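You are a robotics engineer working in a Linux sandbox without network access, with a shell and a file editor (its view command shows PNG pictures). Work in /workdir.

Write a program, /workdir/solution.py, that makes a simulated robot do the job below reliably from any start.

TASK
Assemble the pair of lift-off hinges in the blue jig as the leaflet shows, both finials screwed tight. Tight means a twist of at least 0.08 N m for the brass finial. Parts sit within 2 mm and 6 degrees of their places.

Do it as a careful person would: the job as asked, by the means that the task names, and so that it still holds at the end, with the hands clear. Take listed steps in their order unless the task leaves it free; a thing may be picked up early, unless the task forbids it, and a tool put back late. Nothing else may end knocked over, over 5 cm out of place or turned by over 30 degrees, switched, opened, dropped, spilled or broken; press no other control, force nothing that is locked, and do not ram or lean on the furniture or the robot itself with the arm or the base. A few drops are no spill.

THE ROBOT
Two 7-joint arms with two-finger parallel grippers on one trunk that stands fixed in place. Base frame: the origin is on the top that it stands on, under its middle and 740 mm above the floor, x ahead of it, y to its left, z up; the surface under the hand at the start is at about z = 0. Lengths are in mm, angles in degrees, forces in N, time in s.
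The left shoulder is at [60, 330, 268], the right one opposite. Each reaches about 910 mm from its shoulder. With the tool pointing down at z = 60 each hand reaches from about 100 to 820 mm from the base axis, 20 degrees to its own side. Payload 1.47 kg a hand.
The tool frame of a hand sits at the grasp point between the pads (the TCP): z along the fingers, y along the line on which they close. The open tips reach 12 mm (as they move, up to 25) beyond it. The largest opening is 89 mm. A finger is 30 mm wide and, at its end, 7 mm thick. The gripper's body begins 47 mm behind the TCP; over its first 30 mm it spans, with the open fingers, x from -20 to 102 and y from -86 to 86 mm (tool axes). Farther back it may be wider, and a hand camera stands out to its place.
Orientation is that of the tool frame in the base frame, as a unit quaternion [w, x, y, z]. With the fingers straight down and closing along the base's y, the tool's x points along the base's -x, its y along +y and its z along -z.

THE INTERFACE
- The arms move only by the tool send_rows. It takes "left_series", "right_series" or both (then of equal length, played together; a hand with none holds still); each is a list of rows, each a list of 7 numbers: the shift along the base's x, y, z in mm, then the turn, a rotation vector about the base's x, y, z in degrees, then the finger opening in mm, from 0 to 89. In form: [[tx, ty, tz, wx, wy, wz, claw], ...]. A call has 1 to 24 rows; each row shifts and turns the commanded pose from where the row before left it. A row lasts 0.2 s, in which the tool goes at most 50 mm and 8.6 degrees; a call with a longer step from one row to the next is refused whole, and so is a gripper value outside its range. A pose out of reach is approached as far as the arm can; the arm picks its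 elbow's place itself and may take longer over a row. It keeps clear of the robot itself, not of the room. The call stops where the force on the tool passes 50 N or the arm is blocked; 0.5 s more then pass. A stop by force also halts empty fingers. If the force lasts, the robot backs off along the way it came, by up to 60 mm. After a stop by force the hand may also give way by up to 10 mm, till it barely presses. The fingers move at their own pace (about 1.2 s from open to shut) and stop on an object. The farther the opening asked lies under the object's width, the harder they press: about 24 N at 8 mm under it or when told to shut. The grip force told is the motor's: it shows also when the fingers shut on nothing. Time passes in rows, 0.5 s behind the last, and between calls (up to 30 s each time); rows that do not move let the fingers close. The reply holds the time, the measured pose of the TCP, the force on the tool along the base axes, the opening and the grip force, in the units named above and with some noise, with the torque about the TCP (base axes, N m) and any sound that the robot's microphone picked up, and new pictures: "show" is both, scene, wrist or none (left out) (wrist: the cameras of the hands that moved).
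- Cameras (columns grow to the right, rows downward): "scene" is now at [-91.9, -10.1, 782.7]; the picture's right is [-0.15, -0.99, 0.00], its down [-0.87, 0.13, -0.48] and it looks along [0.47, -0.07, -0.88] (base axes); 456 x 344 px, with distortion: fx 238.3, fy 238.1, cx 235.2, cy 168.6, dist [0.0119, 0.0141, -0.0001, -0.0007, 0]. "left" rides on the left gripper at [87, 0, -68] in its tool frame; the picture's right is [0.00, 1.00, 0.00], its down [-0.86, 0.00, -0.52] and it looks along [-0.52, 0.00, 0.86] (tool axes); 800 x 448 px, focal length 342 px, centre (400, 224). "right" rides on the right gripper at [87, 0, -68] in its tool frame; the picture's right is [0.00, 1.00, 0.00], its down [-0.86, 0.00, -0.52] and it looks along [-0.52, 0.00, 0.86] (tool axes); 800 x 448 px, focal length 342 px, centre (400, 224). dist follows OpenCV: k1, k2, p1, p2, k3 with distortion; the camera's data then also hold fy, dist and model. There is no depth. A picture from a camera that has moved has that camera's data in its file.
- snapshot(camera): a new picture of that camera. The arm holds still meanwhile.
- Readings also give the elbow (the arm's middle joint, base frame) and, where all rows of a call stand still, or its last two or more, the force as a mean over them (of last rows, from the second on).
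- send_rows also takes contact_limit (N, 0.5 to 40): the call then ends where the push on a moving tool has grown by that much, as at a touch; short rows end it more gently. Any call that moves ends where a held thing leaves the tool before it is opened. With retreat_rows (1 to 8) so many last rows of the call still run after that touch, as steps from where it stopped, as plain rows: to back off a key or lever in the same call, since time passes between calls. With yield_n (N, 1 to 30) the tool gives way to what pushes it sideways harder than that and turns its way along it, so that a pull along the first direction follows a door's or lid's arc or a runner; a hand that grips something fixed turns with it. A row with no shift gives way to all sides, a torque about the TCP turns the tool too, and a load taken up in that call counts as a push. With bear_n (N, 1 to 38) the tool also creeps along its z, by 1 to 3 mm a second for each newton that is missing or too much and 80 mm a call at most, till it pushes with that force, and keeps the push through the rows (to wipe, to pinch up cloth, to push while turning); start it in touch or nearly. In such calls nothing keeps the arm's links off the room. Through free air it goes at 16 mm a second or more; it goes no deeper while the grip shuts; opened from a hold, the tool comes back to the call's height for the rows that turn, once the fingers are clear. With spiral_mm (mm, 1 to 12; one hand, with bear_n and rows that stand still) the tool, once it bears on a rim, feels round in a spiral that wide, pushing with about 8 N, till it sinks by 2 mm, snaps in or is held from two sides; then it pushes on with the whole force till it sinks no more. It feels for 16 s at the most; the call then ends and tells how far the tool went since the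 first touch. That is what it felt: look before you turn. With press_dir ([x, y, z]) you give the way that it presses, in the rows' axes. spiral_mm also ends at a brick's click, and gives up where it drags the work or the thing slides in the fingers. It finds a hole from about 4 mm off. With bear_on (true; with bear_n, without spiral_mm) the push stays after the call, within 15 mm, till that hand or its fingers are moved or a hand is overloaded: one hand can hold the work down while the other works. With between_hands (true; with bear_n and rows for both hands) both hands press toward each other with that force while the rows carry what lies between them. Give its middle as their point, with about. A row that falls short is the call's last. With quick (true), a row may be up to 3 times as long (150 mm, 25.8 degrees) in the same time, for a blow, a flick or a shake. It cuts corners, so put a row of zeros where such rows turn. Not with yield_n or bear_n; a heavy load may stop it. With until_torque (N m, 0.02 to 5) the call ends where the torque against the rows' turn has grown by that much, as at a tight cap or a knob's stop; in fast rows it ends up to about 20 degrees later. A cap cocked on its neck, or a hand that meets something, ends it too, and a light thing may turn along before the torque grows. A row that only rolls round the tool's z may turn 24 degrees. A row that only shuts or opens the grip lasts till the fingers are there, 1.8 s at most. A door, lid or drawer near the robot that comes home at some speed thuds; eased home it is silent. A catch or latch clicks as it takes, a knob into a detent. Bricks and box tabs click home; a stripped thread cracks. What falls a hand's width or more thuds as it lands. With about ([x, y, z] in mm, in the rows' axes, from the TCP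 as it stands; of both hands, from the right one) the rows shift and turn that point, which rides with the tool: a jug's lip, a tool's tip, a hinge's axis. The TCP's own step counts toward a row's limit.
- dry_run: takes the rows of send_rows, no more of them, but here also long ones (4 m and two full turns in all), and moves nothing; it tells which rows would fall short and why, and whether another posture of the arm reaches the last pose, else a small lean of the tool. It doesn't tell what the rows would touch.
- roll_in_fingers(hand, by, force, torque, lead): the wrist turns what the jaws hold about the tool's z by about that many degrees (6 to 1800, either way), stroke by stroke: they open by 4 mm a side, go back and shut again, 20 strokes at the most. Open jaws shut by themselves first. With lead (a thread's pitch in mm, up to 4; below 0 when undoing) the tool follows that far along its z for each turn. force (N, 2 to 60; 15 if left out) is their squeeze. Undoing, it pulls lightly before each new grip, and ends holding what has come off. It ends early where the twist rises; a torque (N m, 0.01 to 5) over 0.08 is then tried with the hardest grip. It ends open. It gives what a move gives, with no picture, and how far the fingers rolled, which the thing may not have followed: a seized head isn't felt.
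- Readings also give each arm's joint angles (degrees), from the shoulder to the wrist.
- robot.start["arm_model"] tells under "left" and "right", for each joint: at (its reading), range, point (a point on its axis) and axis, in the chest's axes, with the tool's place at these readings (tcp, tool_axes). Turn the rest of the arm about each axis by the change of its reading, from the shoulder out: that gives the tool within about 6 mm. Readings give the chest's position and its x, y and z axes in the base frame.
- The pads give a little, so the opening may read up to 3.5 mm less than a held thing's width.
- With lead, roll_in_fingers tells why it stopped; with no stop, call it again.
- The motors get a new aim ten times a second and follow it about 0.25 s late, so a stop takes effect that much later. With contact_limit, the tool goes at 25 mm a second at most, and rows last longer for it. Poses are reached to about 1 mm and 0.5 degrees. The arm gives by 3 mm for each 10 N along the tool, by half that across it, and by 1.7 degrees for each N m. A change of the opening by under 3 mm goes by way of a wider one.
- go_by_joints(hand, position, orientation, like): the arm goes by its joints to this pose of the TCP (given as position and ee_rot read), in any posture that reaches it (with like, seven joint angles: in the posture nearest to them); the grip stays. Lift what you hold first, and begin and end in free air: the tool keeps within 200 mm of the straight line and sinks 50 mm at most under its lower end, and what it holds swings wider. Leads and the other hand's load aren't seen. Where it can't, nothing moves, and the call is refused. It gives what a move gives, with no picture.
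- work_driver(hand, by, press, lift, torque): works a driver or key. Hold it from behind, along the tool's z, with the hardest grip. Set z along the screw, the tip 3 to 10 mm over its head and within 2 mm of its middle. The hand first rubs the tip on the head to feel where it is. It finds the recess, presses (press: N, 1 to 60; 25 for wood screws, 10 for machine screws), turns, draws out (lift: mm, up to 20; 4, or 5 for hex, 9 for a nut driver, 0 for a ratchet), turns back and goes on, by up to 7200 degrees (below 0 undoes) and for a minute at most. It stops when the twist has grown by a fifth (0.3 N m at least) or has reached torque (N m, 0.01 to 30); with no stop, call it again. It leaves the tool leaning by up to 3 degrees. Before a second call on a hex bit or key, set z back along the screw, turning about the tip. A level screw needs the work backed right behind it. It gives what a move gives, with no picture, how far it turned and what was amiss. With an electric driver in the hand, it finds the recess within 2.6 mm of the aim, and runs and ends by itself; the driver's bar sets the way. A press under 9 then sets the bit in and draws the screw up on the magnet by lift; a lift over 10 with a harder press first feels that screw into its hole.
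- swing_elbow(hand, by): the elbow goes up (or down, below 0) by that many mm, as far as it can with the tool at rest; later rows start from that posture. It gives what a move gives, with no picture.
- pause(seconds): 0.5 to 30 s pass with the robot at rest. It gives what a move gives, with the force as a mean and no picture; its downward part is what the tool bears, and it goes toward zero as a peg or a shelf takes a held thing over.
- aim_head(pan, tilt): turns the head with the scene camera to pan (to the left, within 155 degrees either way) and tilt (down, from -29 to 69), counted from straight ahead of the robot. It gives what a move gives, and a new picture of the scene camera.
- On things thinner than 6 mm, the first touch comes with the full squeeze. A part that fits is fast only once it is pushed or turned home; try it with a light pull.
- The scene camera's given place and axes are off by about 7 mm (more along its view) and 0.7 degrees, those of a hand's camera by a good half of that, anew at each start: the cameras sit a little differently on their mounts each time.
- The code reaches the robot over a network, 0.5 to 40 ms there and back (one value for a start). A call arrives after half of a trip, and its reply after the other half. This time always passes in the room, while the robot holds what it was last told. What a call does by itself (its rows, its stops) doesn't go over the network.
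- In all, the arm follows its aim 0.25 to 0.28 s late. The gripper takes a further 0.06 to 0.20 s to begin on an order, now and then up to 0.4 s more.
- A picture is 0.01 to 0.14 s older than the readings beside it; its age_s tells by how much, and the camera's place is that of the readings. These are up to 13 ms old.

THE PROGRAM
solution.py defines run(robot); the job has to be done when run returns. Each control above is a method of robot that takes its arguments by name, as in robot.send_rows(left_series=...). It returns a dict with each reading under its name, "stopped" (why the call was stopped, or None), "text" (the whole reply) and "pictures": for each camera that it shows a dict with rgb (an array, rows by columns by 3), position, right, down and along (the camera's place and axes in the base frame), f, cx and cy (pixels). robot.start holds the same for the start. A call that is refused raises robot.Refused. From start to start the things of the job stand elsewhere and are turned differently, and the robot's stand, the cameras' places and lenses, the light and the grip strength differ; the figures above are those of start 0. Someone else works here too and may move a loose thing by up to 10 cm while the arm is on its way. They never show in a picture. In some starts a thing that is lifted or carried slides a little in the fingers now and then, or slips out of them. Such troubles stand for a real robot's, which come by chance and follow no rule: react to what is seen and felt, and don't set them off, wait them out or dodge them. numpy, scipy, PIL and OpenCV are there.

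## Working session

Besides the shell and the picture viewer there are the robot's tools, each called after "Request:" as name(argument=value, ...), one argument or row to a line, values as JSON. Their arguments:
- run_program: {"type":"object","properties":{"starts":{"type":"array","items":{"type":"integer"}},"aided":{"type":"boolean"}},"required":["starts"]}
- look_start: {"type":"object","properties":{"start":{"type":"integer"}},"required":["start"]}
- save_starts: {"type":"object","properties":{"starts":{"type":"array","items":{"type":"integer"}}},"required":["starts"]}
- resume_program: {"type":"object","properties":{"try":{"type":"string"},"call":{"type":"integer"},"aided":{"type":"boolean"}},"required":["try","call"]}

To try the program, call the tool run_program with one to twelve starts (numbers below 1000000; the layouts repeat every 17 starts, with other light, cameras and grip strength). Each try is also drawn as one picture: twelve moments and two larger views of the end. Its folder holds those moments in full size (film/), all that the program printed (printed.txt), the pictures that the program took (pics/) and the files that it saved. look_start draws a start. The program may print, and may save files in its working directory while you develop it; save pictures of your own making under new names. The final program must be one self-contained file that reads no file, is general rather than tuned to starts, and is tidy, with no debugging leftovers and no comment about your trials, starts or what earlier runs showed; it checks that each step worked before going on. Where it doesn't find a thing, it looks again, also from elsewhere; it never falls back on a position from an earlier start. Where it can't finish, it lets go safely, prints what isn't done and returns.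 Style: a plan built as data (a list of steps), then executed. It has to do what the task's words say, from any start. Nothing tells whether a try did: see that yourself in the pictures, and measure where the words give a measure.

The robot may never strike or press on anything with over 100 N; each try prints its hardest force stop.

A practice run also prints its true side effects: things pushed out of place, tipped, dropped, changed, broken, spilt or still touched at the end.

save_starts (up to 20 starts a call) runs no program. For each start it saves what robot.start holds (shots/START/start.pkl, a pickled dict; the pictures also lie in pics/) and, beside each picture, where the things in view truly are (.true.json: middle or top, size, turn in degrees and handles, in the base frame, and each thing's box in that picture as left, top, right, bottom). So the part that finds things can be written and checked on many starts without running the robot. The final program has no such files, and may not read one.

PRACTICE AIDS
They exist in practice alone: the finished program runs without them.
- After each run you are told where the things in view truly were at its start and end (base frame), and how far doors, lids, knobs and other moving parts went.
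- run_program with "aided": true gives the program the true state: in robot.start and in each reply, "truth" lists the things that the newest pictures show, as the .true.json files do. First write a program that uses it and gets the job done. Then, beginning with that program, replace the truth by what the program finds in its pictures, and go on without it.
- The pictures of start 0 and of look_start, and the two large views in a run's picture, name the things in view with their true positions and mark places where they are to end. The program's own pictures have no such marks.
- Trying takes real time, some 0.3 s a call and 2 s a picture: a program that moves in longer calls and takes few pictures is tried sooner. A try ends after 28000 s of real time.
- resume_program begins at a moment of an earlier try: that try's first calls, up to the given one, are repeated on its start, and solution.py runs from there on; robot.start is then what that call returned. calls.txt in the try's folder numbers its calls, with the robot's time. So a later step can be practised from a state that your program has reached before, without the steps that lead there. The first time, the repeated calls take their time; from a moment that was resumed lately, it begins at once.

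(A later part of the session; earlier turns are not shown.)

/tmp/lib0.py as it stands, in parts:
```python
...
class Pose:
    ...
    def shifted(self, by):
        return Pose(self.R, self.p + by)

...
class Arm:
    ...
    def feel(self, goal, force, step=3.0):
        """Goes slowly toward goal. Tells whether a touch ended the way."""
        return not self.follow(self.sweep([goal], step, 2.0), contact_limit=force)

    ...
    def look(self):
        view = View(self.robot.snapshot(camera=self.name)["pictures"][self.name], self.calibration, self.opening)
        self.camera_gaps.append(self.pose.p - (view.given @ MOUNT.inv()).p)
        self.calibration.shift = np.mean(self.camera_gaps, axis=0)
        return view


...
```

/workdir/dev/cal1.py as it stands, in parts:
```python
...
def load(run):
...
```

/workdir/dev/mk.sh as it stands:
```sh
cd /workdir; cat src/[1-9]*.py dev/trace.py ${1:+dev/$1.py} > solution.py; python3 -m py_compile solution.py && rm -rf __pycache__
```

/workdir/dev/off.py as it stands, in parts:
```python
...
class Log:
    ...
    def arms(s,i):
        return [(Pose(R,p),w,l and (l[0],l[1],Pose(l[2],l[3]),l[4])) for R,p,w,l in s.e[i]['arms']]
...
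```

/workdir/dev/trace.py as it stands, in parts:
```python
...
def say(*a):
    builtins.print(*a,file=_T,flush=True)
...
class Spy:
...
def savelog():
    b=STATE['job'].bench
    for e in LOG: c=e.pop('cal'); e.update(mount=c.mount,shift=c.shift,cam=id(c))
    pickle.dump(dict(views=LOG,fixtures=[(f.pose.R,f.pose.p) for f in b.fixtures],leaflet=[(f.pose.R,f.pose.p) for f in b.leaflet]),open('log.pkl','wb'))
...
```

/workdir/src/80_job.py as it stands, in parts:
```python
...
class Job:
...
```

```bash
cd /workdir; sed -n '/seat \[.left ring/,/c317/p' runs/019_start0/trace.txt | cut -c1-250 | grep -v "view [0-9]*$" | grep -v " [lr] t.* 7  $"
```

```text
=== seat ['left ring'] c133 real 163
- take
   c134 r t194.6 n1 p[ 329.8 -136.4  168. ] y90 l0 e[-0.3 -0.6 -0.5] F[0.1, 0.2, 0.3] w88.8 j7 -50 el557  
   c136 r t197.5 n12 p[ 281.3 -502.6  318.3] y90 l0 e[ 1.3 -2.  -1.7] F[0.6, 0.7, 0.1] w88.8 j7 -91 el464  
   c138 l t199.1 n1 p[278.9 382.6 320.3] y90 l0 e[-1.1  2.6  0.3] F[-0.7, 0.6, -0.2] w32.8 j7 -86 el481  
   c139 l t201.8 n11 p[234.8 158.2  95.5] y150 l0 e[-1.8  4.1  0.3] F[0.0, 0.3, -0.3] w32.8 j7 -8 el519  
      judge [25] ring mid [237.  154.1  26.9] tilt 0.0 az -2 sup 0.81 merit 0.72 moved [ 0.4 -0.  -0. ]
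   c143 l t206.4 n5 p[237.  154.2  50.4] y150 l0 e[0.  0.1 0.2] F[0.2, 0.4, -0.2] w32.8 j7 -7 el549 4  
  clasp left use 0 cost 0.00 hold [-0.   0.  26.3] r[  0. 180.   0.]
   c144 l t207.7 n1 p[237.  154.2  50.3] y150 l0 e[0.  0.1 0.1] F[0.5, -0.4, 0.0] w15.9 j7 -7 el549  
   c145 l t209.6 n7 p[237.6 153.5  84.7] y150 l0 e[ 0.6 -0.6 -0.5] F[0.5, -0.5, 0.0] w15.9 j7 -7 el530 20  
- carry_to_station
   c147 l t212.4 n11 p[330.4  -4.2 154. ] y90 l1 e[ 0.6  0.3 -0.4] F[0.8, -0.4, 0.2] w15.9 j7 -40 el566  
  hold before [ 0.1  0.  26.4] r[   0.  -179.9    0. ]
  hold after  [ 0.4 -0.  26.4] r[  -0.  -179.9   -0. ] [26] -> 0.6258159471352669 gap [0.  0.  0.1] ring mid [330.6  -4.6 130.6] tilt 0.5 az -171 | true [331.0, -4.0, 131.0] yaw -158.0 tilt 0 (0.0s)
  hinge aside [-0.2  0.2  0. ] (0.0s)
   c153 l t221.5 n25 p[330.4  -5.2  83.3] y90 l0 e[ 0.9 -1.3  4.9] F[-1.2, 1.8, 12.4] w15.9 j7 -34 el552 10  
  short -0.1 off [ 0.9 -1.3 -0.1] (0.0s)
   c154 l t223.1 n1 p[330.3  -5.1  83.3] y90 l0 e[ 0.8 -1.2  4.9] F[-0.6, -0.5, -0.5] w30.0 j7 -34 el552  
   c155 l t224.6 n5 p[329.6  -4.  142.1] y90 l0 e[ 0.1 -0.1 -1.3] F[0.5, 0.8, 0.7] w30.0 j7 -40 el562  
  hinge aside [ 0.4 -0.1 -0. ] (0.0s)
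      judge [27] ring mid [330.3  -4.6  60.7] tilt 0.0 az 54 sup 0.73 merit 0.50 moved [0.2 0.  0.7]
=== seat ['right ring'] c156 real 189
- take
   c157 l t226.0 n1 p[328.9  -3.5 151.4] y90 l0 e[-0.6  0.4 -1.3] F[-0.3, 0.4, -0.1] w30.0 j7 -40 el565  
   c158 l t227.7 n1 p[328.9  -4.4 151.3] y90 l0 e[-0.6 -0.5 -1.4] F[0.0, 0.1, 1.1] w88.6 j7 -40 el560  
   c160 l t230.9 n13 p[278.8 380.5 315.8] y90 l0 e[-1.2  0.5 -4.2] F[-0.1, 0.7, -0.4] w88.6 j7 -94 el490  
   c162 r t232.7 n1 p[ 281.3 -502.4  318. ] y90 l0 e[ 1.3 -1.8 -2. ] F[-0.4, 0.3, 0.7] w32.7 j7 -91 el464  
   c163 r t235.8 n13 p[ 245.8 -303.3   96. ] y165 l0 e[-1.1 -0.4  0.8] F[1.0, -0.7, 0.0] w32.7 j7 -4 el472  
      judge [28] ring mid [ 246.8 -302.7   26.9] tilt 0.0 az 60 sup 0.81 merit 0.74 moved [-0.1  0.2 -0. ]
   c167 r t240.2 n4 p[ 246.6 -304.    50.3] y165 l0 e[-0.2 -1.3  0.1] F[-0.2, 0.4, -0.5] w32.7 j7 25 el471 4  
  clasp right use 0 cost 0.00 hold [-0.   0.  26.3] r[  0. 180.   0.]
   c168 r t241.5 n1 p[ 246.6 -304.    50.2] y165 l0 e[-0.2 -1.3  0. ] F[-0.2, -0.4, 0.6] w16.1 j7 25 el471  
   c169 r t243.4 n7 p[ 246.6 -302.9   85. ] y165 l0 e[-0.2 -0.2 -0.2] F[0.7, 0.6, 0.2] w16.1 j7 23 el434 20  
- carry_to_station
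   c171 r t246.6 n13 p[ 330.3 -137.2  153.1] y90 l1 e[ 0.4 -0.2 -1.2] F[-0.8, 0.3, 0.8] w16.1 j7 -26 el523  
  hold before [ 0.6  0.  26.3] r[   0.  -179.6    0. ]
  hold after  [ 0.1 -0.  26.3] r[  -0.  -179.6   -0. ] [29] -> 0.7641980878086183 gap [ 0.3 -0.  -0.2] ring mid [ 330.3 -137.4  129.8] tilt 0.3 az 90 | true [330.0, -137.0, 130.0] yaw -29.0 tilt 0 (0.0s)
  hinge aside [ 0.3  0.8 -0. ] (0.0s)
   c176 r t255.1 n25 p[ 330.  -134.8   83.1] y90 l0 e[-0.2  0.8  4.8] F[0.5, -1.4, 0.7] w16.1 j7 -27 el540 10 TOUCH 
  short -0.2 off [-0.2  0.8 -0.2] (0.0s)
   c177 r t256.2 n1 p[ 329.  -134.9   83. ] y90 l0 e[-1.  -0.1 -0.1] F[-0.7, 0.0, -0.8] w29.9 j7 -26 el540  
   c178 r t257.8 n5 p[ 329.9 -136.6  148.8] y90 l0 e[-0.1 -1.8  0.7] F[0.7, -0.6, -0.1] w29.9 j7 -26 el522  
  hinge aside [-0.  1. -0.] (0.0s)
      judge [30] ring mid [ 329.6 -135.5   58.3] tilt 0.0 az 80 sup 0.61 merit 0.42 moved [-0.3  0.1 -1.7]
- find right ring
   c180 r t258.7 n1 p[ 329.9 -135.7  152.6] y90 l0 e[-0.1 -0.9 -0.2] F[1.5, -0.4, -0.2] w29.9 j7 -26 el522  
   c181 r t260.4 n1 p[ 329.9 -135.7  152.5] y90 l0 e[-0.1 -0.9 -0.3] F[-0.7, -0.2, -0.4] w88.9 j7 -26 el522  
   c183 r t262.3 n6 p[ 328.6 -188.9  102.3] y90 l20 e[-1.  -1.4  2.3] F[-0.4, -0.5, -0.4] w88.9 j7 -40 el453  
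   c186 r t265.9 n15 p[ 343.7 -136.6  164. ] y180 l15 e[ 0.  -1.1 -1. ] F[-0.2, 0.6, 0.7] w88.9 j7 37 el559  
   c189 r t269.4 n14 p[ 329.4 -122.   165.1] y90 l15 e[-0.2 -0.6  0.1] F[-0.5, 0.4, -0.4] w88.9 j7 -25 el552  
  hinge aside [-0.   1.7  0. ] (0.1s)
      judge [31, 32, 33] ring mid [ 329.6 -134.8   59.9] tilt 0.1 az -40 sup 0.72 merit 0.53 moved [0.  0.7 1.6]
      judge [31, 32, 33] ring mid [ 329.6 -134.7   60.2] tilt 0.0 az -11 sup 0.73 merit 0.53 moved [-0.2  0.1  0.2]
  recognise True ring mid [ 329.6 -134.7   60.2] tilt 0.0 az -11 | true [330.0, -135.0, 60.0] yaw -28.0 tilt 0 (0.9s)
=== seat ['left door leaf'] c190 real 231
- take
   c192 r t274.1 n13 p[ 280.2 -501.7  320.4] y90 l0 e[ 0.2 -1.1  0.4] F[-0.4, 0.0, 0.5] w88.9 j7 -66 el353  
      dry: left hand would fall short: row 13, 14 (row 13: joint 4 at its end (1 is at the shoulder); short by 7.0 mm and 0.0 degrees; another posture of the arm reaches the last pose)
      dry: left hand would fall short: row 12, 13, 14, 15, 16, 17, 18, 19, 20, 21 (row 12: joint 2, 7 at its end (1 is at the shoulder); short by 11.0 mm and 15.0 degrees; another posture of the arm reaches the last pose)
      dry: left hand would fall short: row 14 (row 14: joint 2, 4 at its end (1 is at the shoulder); short by 28.0 mm and 0.0 degrees; another posture of the arm reaches the last pose)
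      dry: left hand would fall short: row 13, 14, 15, 16, 17, 18, 19 (row 13: joint 1, 7 at its end (1 is at the shoulder); short by 1.0 mm and 19.0 degrees; another posture of the arm reaches the last pose)
   c198 l t275.9 n1 p[278.8 380.5 315.8] y90 l0 e[-1.2  0.5 -4.2] F[-0.3, 0.2, -0.2] w43.5 j7 -94 el487  
   c199 l t279.9 n12 p[254.3 283.3  68.4] y160 l5 e[-1.4  0.5 -4.5] F[0.5, -0.5, 0.3] w43.5 j7 30 el381  
      judge [34] door leaf mid [270.9 268.9   7.3] tilt 84.9 az -21 sup 0.77 merit 0.76 moved [0.3 0.3 0. ]
   c203 l t284.3 n4 p[256.3 283.   28.2] y160 l5 e[ 0.2 -0.1  0.3] F[0.2, 0.0, 0.4] w43.5 j7 38 el382 4  
  clasp left use 1 cost 0.58 hold [-33.   24.1  21.6] r[-70.9  68.2 -70.9]
   c204 l t285.6 n1 p[256.1 283.   27.5] y159 l5 e[ 0.  -0.1 -0.4] F[0.2, 0.3, 0.4] w31.3 j7 38 el382  
   c205 l t287.6 n7 p[255.4 282.9  63.1] y159 l5 e[-0.7 -0.2  0.2] F[0.2, -0.4, -1.7] w31.3 j7 34 el355 20  
- hand_over
   c208 l t292.2 n20 p[323.1  17.3 220.3] y50 l60 e[-0.7  1.5 -0.9] F[-0.3, 1.1, -1.5] w31.3 j7 -59 el233  
   c209 r t293.9 n1 p[ 280.5 -501.6  320.3] y90 l0 e[ 0.5 -1.   0.3] F[-0.8, 0.4, 0.1] w24.5 j7 -66 el351  
   c211 r t297.4 n14 p[261.4 -64.2 351.2] y42 l30 e[ 0.9 -2.5  0.3] F[-0.5, 0.4, 0.1] w24.5 j7 -55 el454  
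  hold before [-33.1  24.1  21.2] r[-70.9  68.2 -70.9]
  hold after  [-33.   24.5  21.1] r[-71.2  67.7 -71.5] [35, 36] -> 0.6642708696144523 gap [-0.   0.2  0.1] door leaf mid [298.9   1.4 224. ] tilt 30.2 az -130 | true [299.0, 2.0, 224.0] yaw -42.0 tilt 30 (0.5s)
   c214 l t298.7 n1 p[323.2  17.6 220.5] y51 l60 e[-0.6  1.8 -0.7] F[0.2, -0.5, -1.4] w31.3 j7 -59 el231  
   c215 r t300.1 n4 p[276.5 -43.9 308.8] y42 l30 e[ 1.  -1.2  1.6] F[-1.5, 0.1, 0.2] w24.5 j7 -54 el474  
  hold before [-33.   24.5  21.1] r[-71.2  67.7 -71.5]
  hold after  [-33.   24.6  21.1] r[-71.2  67.7 -71.5] [37, 38, 36] -> 0.6720961046185817 gap [-0.  -0.2 -0.1] door leaf mid [298.9   1.7 224.1] tilt 30.3 az -129 | true [299.0, 2.0, 224.0] yaw -42.0 tilt 30 (0.6s)
   c218 l t301.5 n1 p[323.2  17.5 220.5] y51 l60 e[-0.6  1.7 -0.7] F[-0.4, -0.1, -1.4] w31.3 j7 -59 el233  
  clasp right use 0 cost 0.00 hold [26.   0.  96.5] r[  0. 180.   0.]
   c221 r t306.1 n1 p[291.5 -24.1 265. ] y43 l31 e[ 0.  -0.9  1. ] F[-0.1, -0.7, 0.5] w3.2 j7 -51 el498  
   c222 l t307.2 n1 p[322.9  16.4 220.5] y50 l60 e[-0.9  0.6 -0.7] F[0.4, -0.2, -0.7] w45.8 j7 -59 el236  
   c223 l t308.9 n6 p[357.  55. 251.] y50 l60 e[-0.2 -0.6 -0.2] F[0.0, 0.4, -0.3] w45.8 j7 -62 el245  
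  hold before [27.2  0.  97.5] r[  -0.  -179.6    0. ]
  hold after  [27.4 -0.1 97.1] r[   0.1 -179.6   -0.1] [39, 40] -> 0.5970359672533896 gap [ 0.3  0.  -0.2] door leaf mid [298.7   1.6 224.5] tilt 30.4 az -129 | true [299.0, 2.0, 224.0] yaw -42.0 tilt 30 (0.5s)
   c226 l t310.8 n1 p[356.8  54.8 250.7] y50 l60 e[-0.4 -0.8 -0.5] F[0.0, -0.4, -0.6] w89.0 j7 -62 el245  
   c228 l t313.7 n12 p[278.9 381.3 318.8] y90 l0 e[-1.1  1.3 -1.2] F[0.5, 0.0, -0.1] w89.0 j7 -41 el350  
- carry_to_station
   c230 r t316.5 n11 p[331.  -31.5 174.2] y90 l1 e[ 1.2 -0.2  1.9] F[0.2, 0.9, -0.2] w3.1 j7 -32 el561  
  hold before [27.4 -0.1 97.1] r[   0.1 -179.6   -0.1]
  hold after  [27.2 -0.  97.1] r[   0.2 -179.6   -0.1] [41] -> 0.7662930718961593 gap [-0.3 -0.1  0.1] door leaf mid [331.3 -21.1 126.9] tilt 0.4 az 135 | true [331.0, -21.0, 126.0] yaw -90.0 tilt 1 (0.0s)
  hinge aside [-0.1 -0.3  0. ] (0.0s)
   c235 r t324.6 n22 p[330.2 -30.7 107.9] y90 l0 e[0.5 0.8 5.6] F[-0.4, -1.0, 1.3] w3.1 j7 -39 el564 10 TOUCH 
  short 0.6 off [0.5 0.8 0.6] (0.0s)
   c236 r t325.8 n1 p[328.8 -31.4 107.8] y90 l0 e[-1.4 -0.7 -0.1] F[1.0, -0.4, -0.6] w16.9 j7 -39 el564  
   c237 r t327.3 n5 p[329.  -31.3 172.9] y90 l0 e[-1.2 -0.6  0. ] F[1.5, 0.7, 0.0] w16.9 j7 -33 el564  
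  hinge aside [-0.   0.2 -0. ] (0.0s)
      judge [42] door leaf mid [329.3 -20.4  60.8] tilt 0.0 az 178 sup 0.68 merit 0.59 moved [-0.5 -0.   0.8]
=== seat ['right door leaf'] c238 real 293
- take
   c240 r t329.1 n1 p[329.1 -31.3 172.9] y90 l0 e[-1.1 -0.6  0. ] F[0.0, 0.9, -0.6] w43.8 j7 -33 el560  
   c241 r t333.6 n16 p[ 399.1 -468.5   70.9] y158 l1 e[-0.9  0.7  0.9] F[0.0, 0.1, 1.3] w43.8 j7 -16 el535  
      judge [43] door leaf mid [ 373.4 -471.2    5.7] tilt 89.3 az -158 sup 0.68 merit 0.67 moved [-0.2  0.2 -0. ]
   c245 r t340.4 n7 p[ 399.5 -469.6   24. ] y158 l1 e[-0.3 -0.5  2. ] F[0.2, -0.7, 1.0] w43.8 j7 -11 el527 4 TOUCH 
   c246 r t341.1 n1 p[ 398.7 -469.4   24.4] y158 l1 e[-0.8  0.2 -0.8] F[0.2, 0.2, -1.1] w43.8 j7 -11 el527  
  clasp right use 1 cost 0.18 hold [ 25.  -23.8  17.2] r[-62.9 -73.1  62.9]
   c247 r t342.5 n1 p[ 399.  -469.9   25.2] y157 l1 e[-0.5 -0.3  0. ] F[-0.2, 0.8, 1.4] w31.2 j7 -12 el529  
   c248 r t344.4 n7 p[ 399.6 -469.4   59.9] y157 l1 e[ 0.1  0.2 -0.3] F[0.3, -0.4, 0.5] w0.2 j7 -16 el534 20  
!! seat: the door leaf has slipped out of the right hand
- find right door leaf
   c249 r t345.1 n4 p[ 399.9 -469.4   60. ] y157 l1 e[  0.4   0.2 -93.2] F[0.4, -0.4, 0.3] w0.2 j7 -16 el537 stopped in row 1 (right hand): the held thing left the tool; the commanded pose is now the measured one 
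!! seat: stopped in row 1 (right hand): the held thing left the tool; the commanded pose is now the measured one
- find right door leaf
   c250 r t346.4 n4 p[ 398.4 -468.1  153.5] y157 l1 e[-1.5  1.3  0.3] F[-0.2, 0.2, -0.1] w0.2 j7 -16 el523  
   c251 r t348.3 n1 p[ 398.  -468.4  152.5] y157 l1 e[-1.9  1.  -0.7] F[0.0, 0.3, -0.3] w88.3 j7 -16 el522  
   c253 r t350.4 n6 p[ 328.8 -497.4   99.1] y150 l20 e[-1.  -0.5 -0.9] F[0.0, 0.1, -0.4] w88.3 j7 -36 el440  
   c256 r t354.4 n16 p[ 362.  -453.1  100.5] y240 l15 e[-1.1 -1.   0.5] F[-0.5, 0.7, -0.4] w88.3 j7 38 el558  
   c259 r t359.0 n20 p[ 362.5 -491.1  100.6] y120 l15 e[-0.6 -0.6  0.6] F[0.0, -0.5, 0.7] w88.3 j7 -43 el536  
  hinge aside [0.2 1.8 0. ] (0.0s)
      judge [46, 45, 44] door leaf mid [ 374.1 -471.2   38.9] tilt 89.3 az -157 sup 0.09 merit 0.07 moved [-0.1  0.1 -1.5]
      judge [45] door leaf mid [ 330.1 -118.8   59.7] tilt 0.1 az -144 sup 0.57 merit 0.42 moved [ 0.1 -0.  -0.3]
  recognise True door leaf mid [ 330.1 -118.8   59.7] tilt 0.1 az -144 | true [329.0, -20.0, 60.0] yaw -90.0 tilt 0 (0.7s)
=== screw ['left finial'] c260 real 317
- take
   c261 r t361.1 n2 p[ 362.3 -491.1  144.9] y120 l15 e[-0.8 -0.6  0.1] F[0.1, -0.5, -0.1] w88.3 j7 -45 el526  
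   c263 r t363.8 n7 p[ 281.9 -499.9  321.4] y90 l0 e[1.9 0.7 1.4] F[-0.2, 0.7, -0.4] w88.3 j7 -83 el434  
   c265 l t365.4 n1 p[279.2 381.  318.7] y90 l0 e[-0.8  1.  -1.3] F[-0.7, 0.1, -0.1] w33.6 j7 -41 el349  
   c266 l t368.5 n13 p[405.8 296.1  77.5] y165 l0 e[-1.7  1.5 -1.5] F[0.5, -0.3, -0.6] w33.6 j7 36 el455  
      judge [47] finial mid [407.6 294.7  13.3] tilt 0.0 az -135 sup 0.75 merit 0.72 moved [0.1 0.1 0. ]
   c270 l t372.9 n4 p[407.1 295.7  33.9] y165 l0 e[-0.5  1.  -0.1] F[0.3, -0.8, 0.6] w33.6 j7 38 el452 4  
  clasp left use 0 cost 0.00 hold [ 0.  0. 34.] r[  0. 180.   0.]
   c271 l t374.0 n1 p[407.1 295.7  33.9] y165 l0 e[-0.5  1.  -0.1] F[-0.4, -0.5, 0.2] w16.5 j7 38 el452  
   c272 l t376.1 n8 p[408.  295.1  69.8] y165 l0 e[0.4 0.4 0.8] F[0.3, 0.8, 0.1] w16.5 j7 36 el456 20  
- carry_to_station
   c274 l t379.5 n14 p[329.4  -0.6 173.8] y90 l0 e[-0.4  3.2  0.9] F[-0.6, 0.2, -0.6] w16.5 j7 -3 el483  
  hold before [ 0.9  0.  33.9] r[  -0.  -179.8   -0. ]
  hold after  [ 1.1 -0.  33.9] r[  -0.  -179.8   -0. ] [48] -> 0.7851299402776847 gap [ 0.  -0.2 -0. ] finial mid [329.4  -1.6 153.1] tilt 0.3 az 51 | true [329.0, -2.0, 153.0] yaw 156.0 tilt 0 (0.0s)
  hinge aside [-0.7 -0.5  0. ] (0.0s)
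   c279 l t384.2 n12 p[329.5  -4.1 143.6] y90 l1 e[0.4 0.  9.7] F[0.1, 0.3, 0.4] w16.5 j7 -2 el484 5 TOUCH 
  short 4.7 off [0.4 0.  4.7] (0.0s)
   roll 280 {'stopped': None, 'time': 432.5, 'fingers rolled': 720.0, 'strokes': 6} [329.7, -4.5, 142.0]
   roll 281 {'stopped': 'the twist at the wrist rose to the torque asked for', 'time': 479.3, 'fingers rolled': 549.0, 'strokes': 6} [330.1, -5.5, 139.9]
   c282 l t480.5 n3 p[331.2  -4.3 185.7] y139 l0 e[1.1 1.2 0.8] F[-1.2, 1.1, 0.5] w25.3 j7 14 el561  
- find left finial
   c283 l t482.2 n1 p[331.1  -4.5 185.4] y139 l0 e[1.  1.  0.5] F[0.2, -0.2, -0.3] w88.7 j7 13 el563  
   c285 l t484.0 n5 p[284.4  20.8 165. ] y150 l20 e[ 0.  -0.3  0. ] F[0.2, -0.6, 0.2] w88.7 j7 54 el551  
   c288 l t487.4 n14 p[323.5 -17.6 230.8] y60 l15 e[ 1.3 -0.2  0.8] F[0.0, 0.3, -0.7] w88.7 j7 -54 el561  
   c291 l t492.4 n22 p[343.3   3.2 229.3] y210 l15 e[ 1.4  1.  -0.7] F[0.8, 0.2, 0.1] w88.7 j7 69 el564  
  hinge aside [-0.6 -0.3  0. ] (0.1s)
      judge [49, 50, 51] finial mid [329.5  -4.6 119.7] tilt 0.3 az -58 sup 0.62 merit 0.51 moved [ 0.   0.3 -3.3]
      judge [49, 50, 51] finial mid [329.5  -4.6 118.4] tilt 0.2 az -130 sup 0.68 merit 0.60 moved [0.3 0.2 0.1]
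  recognise True finial mid [329.5  -4.6 118.4] tilt 0.2 az -130 | true [329.0, -4.0, 118.0] yaw -23.0 tilt 0 (0.7s)
=== screw ['right finial'] c292 real 444
- take
   c294 l t497.8 n18 p[280.2 379.3 319. ] y90 l0 e[ 0.2 -0.7 -1. ] F[0.3, 0.6, -0.1] w88.7 j7 -37 el338  
   c296 r t499.4 n1 p[ 281.9 -500.   321.4] y90 l0 e[1.9 0.6 1.4] F[0.0, -0.3, -0.1] w33.2 j7 -83 el432  
   c297 r t502.6 n13 p[ 448.8 -268.7   80.2] y105 l0 e[2.4 0.5 1.2] F[0.7, 0.4, 0.7] w33.2 j7 -68 el559  
      judge [52] finial mid [ 445.9 -269.    13.3] tilt 0.0 az 55 sup 0.78 merit 0.72 moved [-0.4  0.3 -0. ]
   c301 r t507.2 n5 p[ 446.4 -269.    34.1] y105 l0 e[ 0.5 -0.   0.1] F[0.2, -0.3, -0.3] w33.2 j7 -85 el543 4  
  clasp right use 0 cost 0.00 hold [ 0.  0. 34.] r[  0. 180.   0.]
   c302 r t508.6 n1 p[ 446.5 -268.8   34. ] y105 l0 e[0.6 0.2 0. ] F[0.2, 0.3, 0.1] w16.7 j7 -85 el543  
   c303 r t510.5 n7 p[ 445.7 -268.5   69. ] y105 l0 e[-0.2  0.5  0. ] F[0.5, 0.1, 0.3] w16.7 j7 -72 el558 20  
- carry_to_station
   c305 r t512.8 n9 p[ 329.2 -135.2  174.3] y90 l0 e[-0.7  1.1  1.3] F[0.7, 1.1, -0.4] w16.7 j7 -37 el544  
  hold before [-0.4  0.  34. ] r[  0.  179.9  -0. ]
  hold after  [-0.9  0.  34. ] r[  0.  179.9  -0. ] [53] -> 0.7337660384309682 gap [-0.4 -0.1 -0.1] finial mid [ 329.1 -136.   153.5] tilt 0.3 az -7 | true [329.0, -136.0, 153.0] yaw 78.0 tilt 0 (0.1s)
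  hinge aside [-0.2  1.8  0. ] (0.1s)
   c310 r t519.0 n12 p[ 330.  -134.1  133.8] y90 l0 e[ 0.3 -0.1 -0.2] F[-0.8, -0.2, 0.3] w16.7 j7 -38 el550 5  
  short -5.2 off [ 0.3 -0.1 -5.2] (0.0s)
!! screw: the right finial does not meet its thread
- carry_to_station
   c312 r t520.4 n4 p[ 328.4 -137.   172.5] y90 l0 e[-1.5 -1.2 -0.5] F[0.8, -0.3, -0.5] w16.7 j7 -37 el542  
  hold before [-0.9  0.  34. ] r[  0.  179.9  -0. ]
  hold after  [-0.9  0.  34. ] r[  0.  179.9  -0. ] [54] -> 0.7123097601169934 gap [0.  0.1 0.1] finial mid [ 328.4 -137.7  151.7] tilt 0.2 az -91 | true [329.0, -137.0, 151.0] yaw 78.0 tilt 0 (0.0s)
  hinge aside [-0.1  2.  -0. ] (0.1s)
   c317 r t526.2 n12 p[ 329.1 -134.2  134.5] y90 l0 e[-0.7 -0.4  0.5] F[0.5, 0.0, -0.2] w16.7 j7 -38 el552 5  
```

```bash
cd /workdir; sed -n '/=== make_room/,/c225/p' runs/019_start1/trace.txt | cut -c1-250 | grep -v "view [0-9]*$" | grep -v " [lr] t.* 7  $" | sed -n '/right pin/,$p' | head -90
```

```text
=== seat ['right pin'] c110 real 144
- take
   c111 l t162.6 n1 p[280.4  45.5 167.8] y90 l0 e[-0.7  0.1  0.3] F[0.0, -0.7, 0.2] w88.9 j7 -39 el562  
   c113 l t165.6 n12 p[280.  409.6 319.2] y90 l0 e[ 0.   0.  -0.8] F[-0.3, 0.5, 0.4] w88.9 j7 -79 el457  
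   c115 r t167.4 n1 p[ 279.7 -450.1  319.6] y90 l0 e[-0.3  0.3 -0.4] F[0.5, 0.0, -0.2] w24.5 j7 -89 el472  
   c116 r t169.9 n10 p[ 195.5 -216.6  131.9] y150 l0 e[ 0.5 -1.4 -1.6] F[0.6, -0.5, -0.5] w24.5 j7 -7 el420  
      judge [22] pin mid [ 195.  -214.8   45.8] tilt 0.2 az -128 sup 0.76 merit 0.44 moved [-0.1  0.3 -0. ]
   c120 r t174.8 n7 p[ 195.2 -215.2  103.3] y150 l0 e[ 0.3 -0.3 14.8] F[0.8, 0.2, 0.4] w24.5 j7 -7 el432 4 the right arm fell short of its aim 
!! seat: the fingers met something on their way to the right pin
- find right pin
   c121 r t175.9 n3 p[ 195.7 -215.6  153.8] y150 l0 e[ 0.5 -0.4 -0.2] F[-0.1, -0.7, 0.0] w24.5 j7 -7 el416  
   c122 r t177.6 n1 p[ 195.3 -215.4  154. ] y150 l0 e[ 0.1 -0.2  0. ] F[1.5, 0.6, -0.2] w88.6 j7 -7 el416  
   c124 r t181.8 n15 p[ 168.8 -171.4  100.7] y240 l20 e[-0.4 -1.2  0.7] F[-0.6, 0.1, 0.5] w88.6 j7 100 el434  
   c127 r t186.8 n22 p[ 194.6 -192.   164.5] y90 l15 e[-0.4 -1.  -0.5] F[-0.8, 0.0, 0.3] w88.6 j7 -36 el511  
   c130 r t190.2 n14 p[ 219.1 -215.6  164.7] y180 l15 e[ 0.3 -0.8 -0.3] F[0.1, 0.4, 0.4] w88.6 j7 21 el516  
  hinge aside [ 0.3 -0.5  0. ] (0.1s)
      judge [23, 24, 25] pin mid [ 195.4 -215.6   45.8] tilt 0.2 az 155 sup 0.75 merit 0.43 moved [ 0.4 -0.8  0.1]
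      judge [25, 23] pin mid [280.3 -86.8  60. ] tilt 0.0 az 107 sup 0.13 merit 0.07 moved [0.  0.1 0. ]
      judge [23, 24, 25] pin mid [ 195.4 -215.6   45.9] tilt 0.2 az 128 sup 0.75 merit 0.43 moved [ 0.4 -0.2 -0.1]
  recognise True pin mid [ 195.4 -215.6   45.8] tilt 0.2 az 155 | true [195.0, -215.0, 46.0] yaw -90.0 tilt 0 (1.3s)
- take
   c133 r t193.5 n1 p[ 219.  -215.7  164.6] y180 l15 e[ 0.2 -0.9 -0.4] F[0.0, 0.3, -0.8] w25.1 j7 20 el516  
   c134 r t196.4 n12 p[ 194.8 -217.5  132.7] y105 l0 e[-0.5 -1.9 -0.9] F[-0.4, 0.8, 0.2] w25.1 j7 -34 el435  
      judge [26] pin mid [ 195.1 -215.1   45.8] tilt 0.2 az 155 sup 0.85 merit 0.51 moved [-0.3  0.5 -0. ]
   c138 r t200.9 n4 p[ 195.2 -215.7   88.7] y105 l0 e[ 0.2 -0.7  0.1] F[-0.3, 0.4, -0.2] w25.1 j7 -7 el413 4  
  clasp right use 0 cost 0.00 hold [ 0.   0.  80.8] r[  0. 180.   0.]
   c139 r t202.2 n1 p[ 195.2 -215.7   88.6] y105 l0 e[ 0.2 -0.7 -0. ] F[0.1, 1.0, -0.2] w8.3 j7 -7 el413  
   c140 r t204.1 n7 p[ 194.9 -215.7  123.6] y105 l0 e[-0.1 -0.7 -0. ] F[-0.6, -0.6, -0.1] w8.3 j7 -7 el392 20  
- carry_to_station
   c142 r t206.5 n9 p[280.2 -88.6 167.2] y90 l0 e[ 0.2 -1.6 -0.6] F[-0.3, -0.7, 0.5] w8.3 j7 -19 el528  
  hold before [ 0.8  0.  80.8] r[   0.  -179.9   -0. ]
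  hold after  [ 0.3 -0.  80.8] r[  -0.  -179.9   -0. ] [27] -> 0.7747016663582729 gap [0.2 0.  0.2] pin mid [280.2 -88.7 124.4] tilt 0.3 az 105 | true [280.0, -88.0, 125.0] yaw -75.0 tilt 0 (0.0s)
  hinge aside [ 0.5 -0.2 -0. ] (0.0s)
   c147 r t214.7 n22 p[280.2 -85.5 102.4] y90 l0 e[-0.3  1.2  4.6] F[-0.8, 0.0, 0.4] w8.3 j7 -20 el547 10 TOUCH 
  short -0.4 off [-0.3  1.2 -0.4] (0.0s)
   c148 r t215.8 n1 p[280.2 -86.5 102.3] y90 l0 e[ 0.  -1.  -0.1] F[0.6, 0.1, 0.1] w21.7 j7 -20 el547  
   c149 r t217.3 n5 p[279.9 -86.3 167.2] y90 l0 e[-0.3 -0.8 -0.2] F[-0.4, -0.5, -0.1] w21.7 j7 -18 el530  
  hinge aside [-0.   0.1 -0. ] (0.0s)
      judge [28] pin mid [280.  -86.3  59.5] tilt 0.0 az 28 sup 0.72 merit 0.58 moved [ 0.   0.  -0.5]
=== seat ['left ring'] c150 real 185
- take
   c151 r t219.6 n1 p[280.2 -86.3 166.9] y90 l0 e[ 0.  -0.8 -0.5] F[-0.3, -0.3, -0.5] w88.6 j7 -18 el529  
   c153 r t222.6 n12 p[ 279.3 -452.4  319.5] y90 l0 e[-0.7 -2.  -0.5] F[0.6, 0.7, -0.3] w88.6 j7 -58 el351  
      dry: left hand would fall short: row 15 (row 15: joint 2, 4 at its end (1 is at the shoulder); short by 24.0 mm and 0.0 degrees; another posture of the arm reaches the last pose)
      dry: left hand would fall short: row 12, 13, 14, 15, 16, 17, 18, 19, 20, 21 (row 12: joint 2, 7 at its end (1 is at the shoulder); short by 6.0 mm and 7.0 degrees; another posture of the arm reaches the last pose)
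      dry: left hand would fall short: row 15 (row 15: joint 2, 4 at its end (1 is at the shoulder); short by 23.0 mm and 0.0 degrees; another posture of the arm reaches the last pose)
      dry: left hand would fall short: row 13, 14, 15, 16, 17, 18, 19 (row 13: joint 1, 7 at its end (1 is at the shoulder); short by 1.0 mm and 12.0 degrees; another posture of the arm reaches the last pose)
      dry: left hand would fall short: row 13 (row 13: joint 2, 4 at its end (1 is at the shoulder); short by 23.0 mm and 0.0 degrees; another posture of the arm reaches the last pose)
      dry: left hand would fall short: row 12, 13, 14, 15, 16, 17, 18, 19, 20, 21, 22 (row 12: joint 2, 7 at its end (1 is at the shoulder); short by 4.0 mm and 5.0 degrees; another posture of the arm reaches the last pose)
      dry: left hand would fall short: row 14 (row 14: joint 2, 4 at its end (1 is at the shoulder); short by 23.0 mm and 0.0 degrees; another posture of the arm reaches the last pose)
      dry: left hand would fall short: row 12, 13, 14, 15, 16, 17, 18, 19 (row 12: joint 1, 7 at its end (1 is at the shoulder); short by 1.0 mm and 4.0 degrees; another posture of the arm reaches the last pose)
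      dry: left hand would fall short: row 17 (row 17: joint 2, 4 at its end (1 is at the shoulder); short by 23.0 mm and 0.0 degrees; another posture of the arm reaches the last pose)
      dry: left hand would fall short: row 12, 13, 14, 15, 16, 17, 18, 19, 20 (row 12: joint 2, 7 at its end (1 is at the shoulder); short by 6.0 mm and 7.0 degrees; another posture of the arm reaches the last pose)
      dry: left hand would fall short: row 16 (row 16: joint 2, 4 at its end (1 is at the shoulder); short by 23.0 mm and 0.0 degrees; another posture of the arm reaches the last pose)
      dry: left hand would fall short: row 13, 14, 15, 16, 17, 18 (row 13: joint 1, 7 at its end (1 is at the shoulder); short by 1.0 mm and 21.0 degrees; another posture of the arm reaches the last pose)
      dry: left hand would fall short: row 11 (row 11: joint 2, 4 at its end (1 is at the shoulder); short by 24.0 mm and 0.0 degrees; another posture of the arm reaches the last pose)
      dry: left hand would fall short: row 12, 13, 14, 15, 16, 17, 18, 19, 20, 21, 22, 23 (row 12: joint 2, 7 at its end (1 is at the shoulder); short by 4.0 mm and 4.0 degrees; another posture of the arm reaches the last pose)
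      dry: left hand would fall short: row 13 (row 13: joint 2, 4 at its end (1 is at the shoulder); short by 23.0 mm and 0.0 degrees; another posture of the arm reaches the last pose)
      dry: left hand would fall short: row 13, 14, 15, 16, 17, 18, 19, 20 (row 13: joint 1, 7 at its end (1 is at the shoulder); short by 1.0 mm and 19.0 degrees; another posture of the arm reaches the last pose)
      dry: left hand would fall short: row 19 (row 19: joint 2, 4 at its end (1 is at the shoulder); short by 24.0 mm and 0.0 degrees; another posture of the arm reaches the last pose)
      dry: left hand would fall short: row 12, 13, 14, 15, 16, 17, 18, 19 (row 12: joint 2, 7 at its end (1 is at the shoulder); short by 8.0 mm and 8.0 degrees; another posture of the arm reaches the last pose)
      dry: left hand would fall short: row 17 (row 17: joint 2, 4 at its end (1 is at the shoulder); short by 23.0 mm and 0.0 degrees; another posture of the arm reaches the last pose)
      dry: left hand would fall short: row 12, 13, 14, 15, 16, 17 (row 12: joint 1, 7 at its end (1 is at the shoulder); short by 1.0 mm and 6.0 degrees; another posture of the arm reaches the last pose)
      dry: left hand would fall short: row 10, 11 (row 10: joint 2, 4 at its end (1 is at the shoulder); short by 5.0 mm and 0.0 degrees; another posture of the arm reaches the last pose)
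      dry: left hand would fall short: row 12, 13, 14, 15, 16, 17, 18, 19, 20, 21, 22, 23, 24 (row 12: joint 2, 7 at its end (1 is at the shoulder); short by 3.0 mm and 4.0 degrees; another posture of the arm reaches the last pose)
      dry: left hand would fall short: row 22, 23 (row 22: joint 2, 4 at its end (1 is at the shoulder); short by 6.0 mm and 0.0 degrees; another posture of the arm reaches the last pose)
      dry: left hand would fall short: row 13, 14, 15, 16, 17, 18, 19, 20, 21 (row 13: joint 1, 7 at its end (1 is at the shoulder); short by 2.0 mm and 10.0 degrees; another posture of the arm reaches the last pose)
      dry: left hand would fall short: row 20 (row 20: joint 2, 4 at its end (1 is at the shoulder); short by 24.0 mm and 0.0 degrees; another posture of the arm reaches the last pose)
      dry: left hand would fall short: row 12, 13, 14, 15, 16, 17, 18 (row 12: joint 2, 7 at its end (1 is at the shoulder); short by 12.0 mm and 12.0 degrees; another posture of the arm reaches the last pose)
      dry: left hand would fall short: row 17 (row 17: joint 2, 4 at its end (1 is at the shoulder); short by 23.0 mm and 0.0 degrees; another posture of the arm reaches the last pose)
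      dry: left hand would fall short: row 13, 14, 15, 16, 17 (row 13: joint 1, 7 at its end (1 is at the shoulder); short by 0.0 mm and 15.0 degrees; another posture of the arm reaches the last pose)
      dry: left hand would fall short: row 10, 11 (row 10: joint 2, 4 at its end (1 is at the shoulder); short by 6.0 mm and 0.0 degrees; another posture of the arm reaches the last pose)
      dry: left hand would fall short: row 10, 11 (row 10: joint 2, 4 at its end (1 is at the shoulder); short by 6.0 mm and 0.0 degrees; another posture of the arm reaches the last pose)
      dry: left hand would fall short: row 20, 21 (row 20: joint 2, 4 at its end (1 is at the shoulder); short by 6.0 mm and 0.0 degrees; another posture of the arm reaches the last pose)
      dry: left hand would fall short: row 20, 21 (row 20: joint 2, 4 at its end (1 is at the shoulder); short by 6.0 mm and 0.0 degrees; another posture of the arm reaches the last pose)
      dry: left hand would fall short: row 22 (row 22: joint 2, 4 at its end (1 is at the shoulder); short by 24.0 mm and 0.0 degrees; another posture of the arm reaches the last pose)
      dry: left hand would fall short: row 12, 13, 14, 15, 16, 17 (row 12: joint 2, 7 at its end (1 is at the shoulder); short by 12.0 mm and 12.0 degrees; another posture of the arm reaches the last pose)
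      dry: left hand would fall short: row 18 (row 18: joint 2, 4 at its end (1 is at the shoulder); short by 23.0 mm and 0.0 degrees; another posture of the arm reaches the last pose)
      dry: left hand would fall short: row 19, 20, 21, 22, 23, 24 (row 19: joint 1, 7 at its end (1 is at the shoulder); short by 0.0 mm and 16.0 degrees; another posture of the arm reaches the last pose)
      dry: left hand would fall short: row 10, 11 (row 10: joint 2, 4 at its end (1 is at the shoulder); short by 6.0 mm and 0.0 degrees; another posture of the arm reaches the last pose)
      dry: left hand would fall short: row 10, 11 (row 10: joint 2, 4 at its end (1 is at the shoulder); short by 6.0 mm and 0.0 degrees; another posture of the arm reaches the last pose)
      dry: left hand would fall short: row 19, 20 (row 19: joint 2, 4 at its end (1 is at the shoulder); short by 6.0 mm and 0.0 degrees; another posture of the arm reaches the last pose)
      dry: left hand would fall short: row 19, 20 (row 19: joint 2, 4 at its end (1 is at the shoulder); short by 6.0 mm and 0.0 degrees; another posture of the arm reaches the last pose)
      dry: left hand would fall short: row 22, 23, 24 (row 22: the arm would meet the robot's body; short by 8.0 mm and 0.0 degrees; no clear posture reaches the last pose from here; it does with the tool turned by [8.0, 13.0, 0.0] degrees a
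      dry: left hand would fall short: row 12, 13, 14, 15, 16 (row 12: joint 2, 7 at its end (1 is at the shoulder); short by 14.0 mm and 13.0 degrees; no clear posture reaches the last pose from here; it does with the tool turned by [8.0, 1
      dry: left hand would fall short: row 18, 19 (row 18: the arm would meet the robot's body; short by 7.0 mm and 0.0 degrees; no clear posture reaches the last pose from here; it does with the tool turned by [8.0, 13.0, 0.0] degrees about
      dry: left hand would fall short: row 19, 20, 21, 22, 23 (row 19: joint 2, 7 at its end (1 is at the shoulder); short by 20.0 mm and 0.0 degrees; no clear posture reaches the last pose from here; it does with the tool turned by [8.0, 13
      dry: left hand would fall short: row 9, 10, 11 (row 9: the arm would meet the robot's body; short by 10.0 mm and 0.0 degrees; no clear posture reaches the last pose from here; it does with the tool turned by [-7.0, 13.0, 0.0] degrees a
      dry: left hand would fall short: row 9, 10, 11 (row 9: the arm would meet the robot's body; short by 10.0 mm and 0.0 degrees; no clear posture reaches the last pose from here; it does with the tool turned by [-7.0, 13.0, 0.0] degrees a
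      dry: left hand would fall short: row 19, 20, 21 (row 19: the arm would meet the robot's body; short by 8.0 mm and 0.0 degrees; no clear posture reaches the last pose from here; it does with the tool turned by [-7.0, 13.0, 0.0] degrees 
```

```bash
cd /workdir; cat dev/arm0.py | head -40; python3 - <<'E'
import pickle,pprint
d=pickle.load(open('shots/1/start.pkl','rb')); pprint.pprint(d['arm_model'],width=170)
E
grep -n "dry:" runs/019_start1/trace.txt | cut -c1-30 | wc -l
```

```text
import pickle
DOWN = np.diag([-1.0, 1, -1])
LOG=[]
def orient(yaw,lean=0): return turn(Z,yaw)@turn(Y,lean)@DOWN
class Arm:
    def __init__(s,robot,name):
        s.robot,s.name,s.side=robot,name,1 if name=='left' else -1
        s.cal=Calibration(); s.bias=np.zeros(3); s.take(robot.start); s.aim=s.raw; s.claw=89.0
    def take(s,r):
        s.reply=r; q=r[s.name+'_ee_rot']; s.raw=Pose(Rotation.from_quat([*q[1:],q[0]]).as_matrix(),r[s.name+'_position'])
        s.opening=r[s.name+'_width']; s.force=vec(*r[s.name+'_wrist_force']); s.torque=vec(*r[s.name+'_ft_torque']); s.stopped=r['stopped']
    @property
    def off(s): return s.bias+s.cal.shift
    @property
    def pose(s): return s.raw.shifted(s.off)
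    @property
    def goal(s): return s.aim.shifted(s.off)
    def rows(s,path,step=40,spin=8):
        rows=[]; a=s.goal
        for b in path:
            d=b.p-a.p; v=to_rotvec(b.R@a.R.T); n=max(1,math.ceil(norm(d)/step),math.ceil(norm(v)/spin))
            rows+=[[*map(float,d/n),*map(float,v/n),float(s.claw)]]*n; a=b
        return rows
    def send(s,rows,tag='',**k):
        for i in range(0,len(rows),24):
            s.take(s.robot.send_rows(**{s.name+'_series':rows[i:i+24]},**k))
            for r in rows[i:i+24]: s.aim=Pose(from_rotvec(r[3:6])@s.aim.R,s.aim.p+r[:3])
            e=s.raw.p-s.aim.p; er=to_rotvec(s.raw.R@s.aim.R.T)
            if s.stopped or 'bear_n' in k: s.aim=s.raw
            if s.stopped: break
        extra={a:b for a,b in s.reply.items() if not a.startswith(('left_','right_','chest','head','time','text','pictures','truth','stopped','left joints','right joints'))}
        print(f"{s.name[0]} {tag} t{s.reply['time']} p{np.round(s.pose.p,1)} e{np.round(e,1)} er{np.round(er,1)} F{s.force} T{s.torque} w{s.opening} g{s.reply[s.name+'_finger_force']}",s.stopped or '',extra or '')
    def go(s,*path,step=40,spin=8,tag='',**k): s.send(s.rows(path,step,spin),tag,**k)
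    def by(s,d,**k): s.go(s.goal.shifted(vec(*d)),**k)
    def grip(s,w,n=1): s.claw=w; s.send([[0]*6+[float(w)]]*n,'grip')
    def look(s,name=''):
        r=s.robot.snapshot(camera=s.name); v=View(r['pictures'][s.name],s.cal,s.opening)
        s.bias=(v.given@MOUNT.inv()).p-s.raw.p
        LOG.append(dict(name=name,cam=s.name,pic=r['pictures'][s.name],opening=s.opening,mount=s.cal.mount,shift=s.cal.shift,truth=r.get('truth'),pose=(s.pose.p,s.pose.R,s.opening)))
{'left': {'at': [74.04, -47.08, -43.65, 131.19, -30.5, 87.15, -137.26],
          'axis': [[0.0, 0.0, -1.0],
                   [0.9615, 0.275, 0.0],
                   [0.2014, -0.7041, -0.6809],
                   [0.5665, 0.6508, -0.5055],
                   [-0.7339, 0.6774, 0.0496],
                   [0.6783, 0.7348, 0.0016],
                   [-0.0012, -0.0011, 1.0]],
          'point': [[60.0, 330.0, 0.0],
                    [60.0, 330.0, 0.0],
                    [1.0, 536.3, 199.5],
                    [43.0, 521.4, 227.4],
                    [323.4, 316.0, 277.1],
                    [323.4, 316.0, 277.1],
                    [379.3, 264.5, 180.1]],
          'range': [[-175.0, 175.0], [-116.0, 118.0], [-175.0, 175.0], [-3.0, 181.0], [-175.0, 175.0], [-95.0, 178.0], [-175.0, 175.0]],
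          'slides': [False, False, False, False, False, False, False],
          'tcp': [379.5, 264.7, 30.3],
          'tool_axes': [[-1.0, -0.0005, -0.0012], [-0.0005, 1.0, 0.0011], [0.0012, 0.0011, -1.0]]},
 'right': {'at': [40.77, -12.49, -2.06, 115.38, -0.46, 77.08, -141.09],
           'axis': [[0.0, 0.0, 1.0],
                    [-0.653, 0.7573, 0.0],
                    [-0.1638, -0.1413, 0.9763],
                    [-0.626, 0.7798, 0.0078],
                    [0.759, 0.6116, -0.2232],
                    [-0.6274, 0.7787, -0.0001],
                    [0.0003, 0.0001, -1.0]],
           'point': [[60.0, -330.0, 0.0],
                     [60.0, -330.0, 0.0],
                     [12.0, -371.4, 286.1],
                     [52.0, -339.4, 297.4],
                     [325.8, -119.5, 296.5],
                     [325.8, -119.5, 296.5],
                     [385.1, -71.8, 199.6]],
           'range': [[-175.0, 175.0], [-116.0, 118.0], [-175.0, 175.0], [-3.0, 181.0], [-175.0, 175.0], [-95.0, 178.0], [-175.0, 175.0]],
           'slides': [False, False, False, False, False, False, False],
           'tcp': [385.1, -71.8, 49.8],
           'tool_axes': [[-1.0, 0.0009, -0.0003], [0.0009, 1.0, 0.0001], [0.0003, 0.0001, -1.0]]}}
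480
```

```bash
cd /workdir; cat > dev/x1.py <<'E'
def run(robot):
    robot=Spy(robot); job=Job(robot); R=job.crew.arms[1]; R.claw=0
    R.look()
    for i in range(8):
        R.feel(R.aim.shifted(3*Z),20,5); R.look(); say([(t['centre'],t['yaw'],t['tilt'],t['foot_top_z']) for t in STATE['truth'] if 'door' in t['name']], R.last['right_finger_force'])
    savelog()
E
sh dev/mk.sh x1
```

```text
(no output)
```

Request:
resume_program(
  try="019_start0",
  call=247,
  aided=true,
)

```text
start 0: the program ran to its end; ended at 345 s after 17 calls; force stops 0; side effects: lift door is still touched; picture: runs/020_start0/film.png
truly, at the start (base frame, mm): frame leaf middle [350.0, 169.0, 58.0], turned 90.0 degrees; steel pivot pin middle [245.0, 125.0, 46.0], turned -90.0 degrees; door leaf middle [271.0, 269.0, 7.0], turned 69.0 degrees; frame leaf middle [350.0, -309.0, 58.0], turned -90.0 degrees; steel pivot pin middle [245.0, -265.0, 46.0], turned -90.0 degrees; door leaf middle [373.0, -471.0, 5.0], turned -67.0 degrees; brass finial middle [408.0, 295.0, 13.0], turned -129.0 degrees; brass finial middle [446.0, -269.0, 13.0], turned 63.0 degrees; leaflet middle [590.0, -154.0, 133.0], turned -95.0 degrees
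truly, at the end (base frame, mm): frame leaf middle [330.0, 17.0, 60.0], turned 90.0 degrees; door leaf middle [277.0, 282.0, 7.0], turned 66.0 degrees; frame leaf middle [330.0, -157.0, 60.0], turned -90.0 degrees; door leaf middle [373.0, -472.0, 29.0], turned -67.0 degrees; brass finial middle [408.0, 295.0, 13.0], turned -129.0 degrees; brass finial middle [446.0, -269.0, 13.0], turned 63.0 degrees; grooved roller middle [310.0, 460.0, 9.0], turned -90.0 degrees; grooved roller middle [242.0, 495.0, 9.0], turned -90.0 degrees; grooved roller middle [310.0, 530.0, 9.0], turned -90.0 degrees; black bridge plate middle [400.0, 520.0, 21.0], turned -90.0 degrees; grooved roller middle [242.0, 565.0, 9.0], turned -90.0 degrees; grooved roller middle [310.0, 600.0, 9.0], turned -90.0 degrees; leaflet middle [590.0, -154.0, 133.0], turned -95.0 degrees; black thumb screw middle [83.0, -785.0, 28.0], turned -90.0 degrees
```

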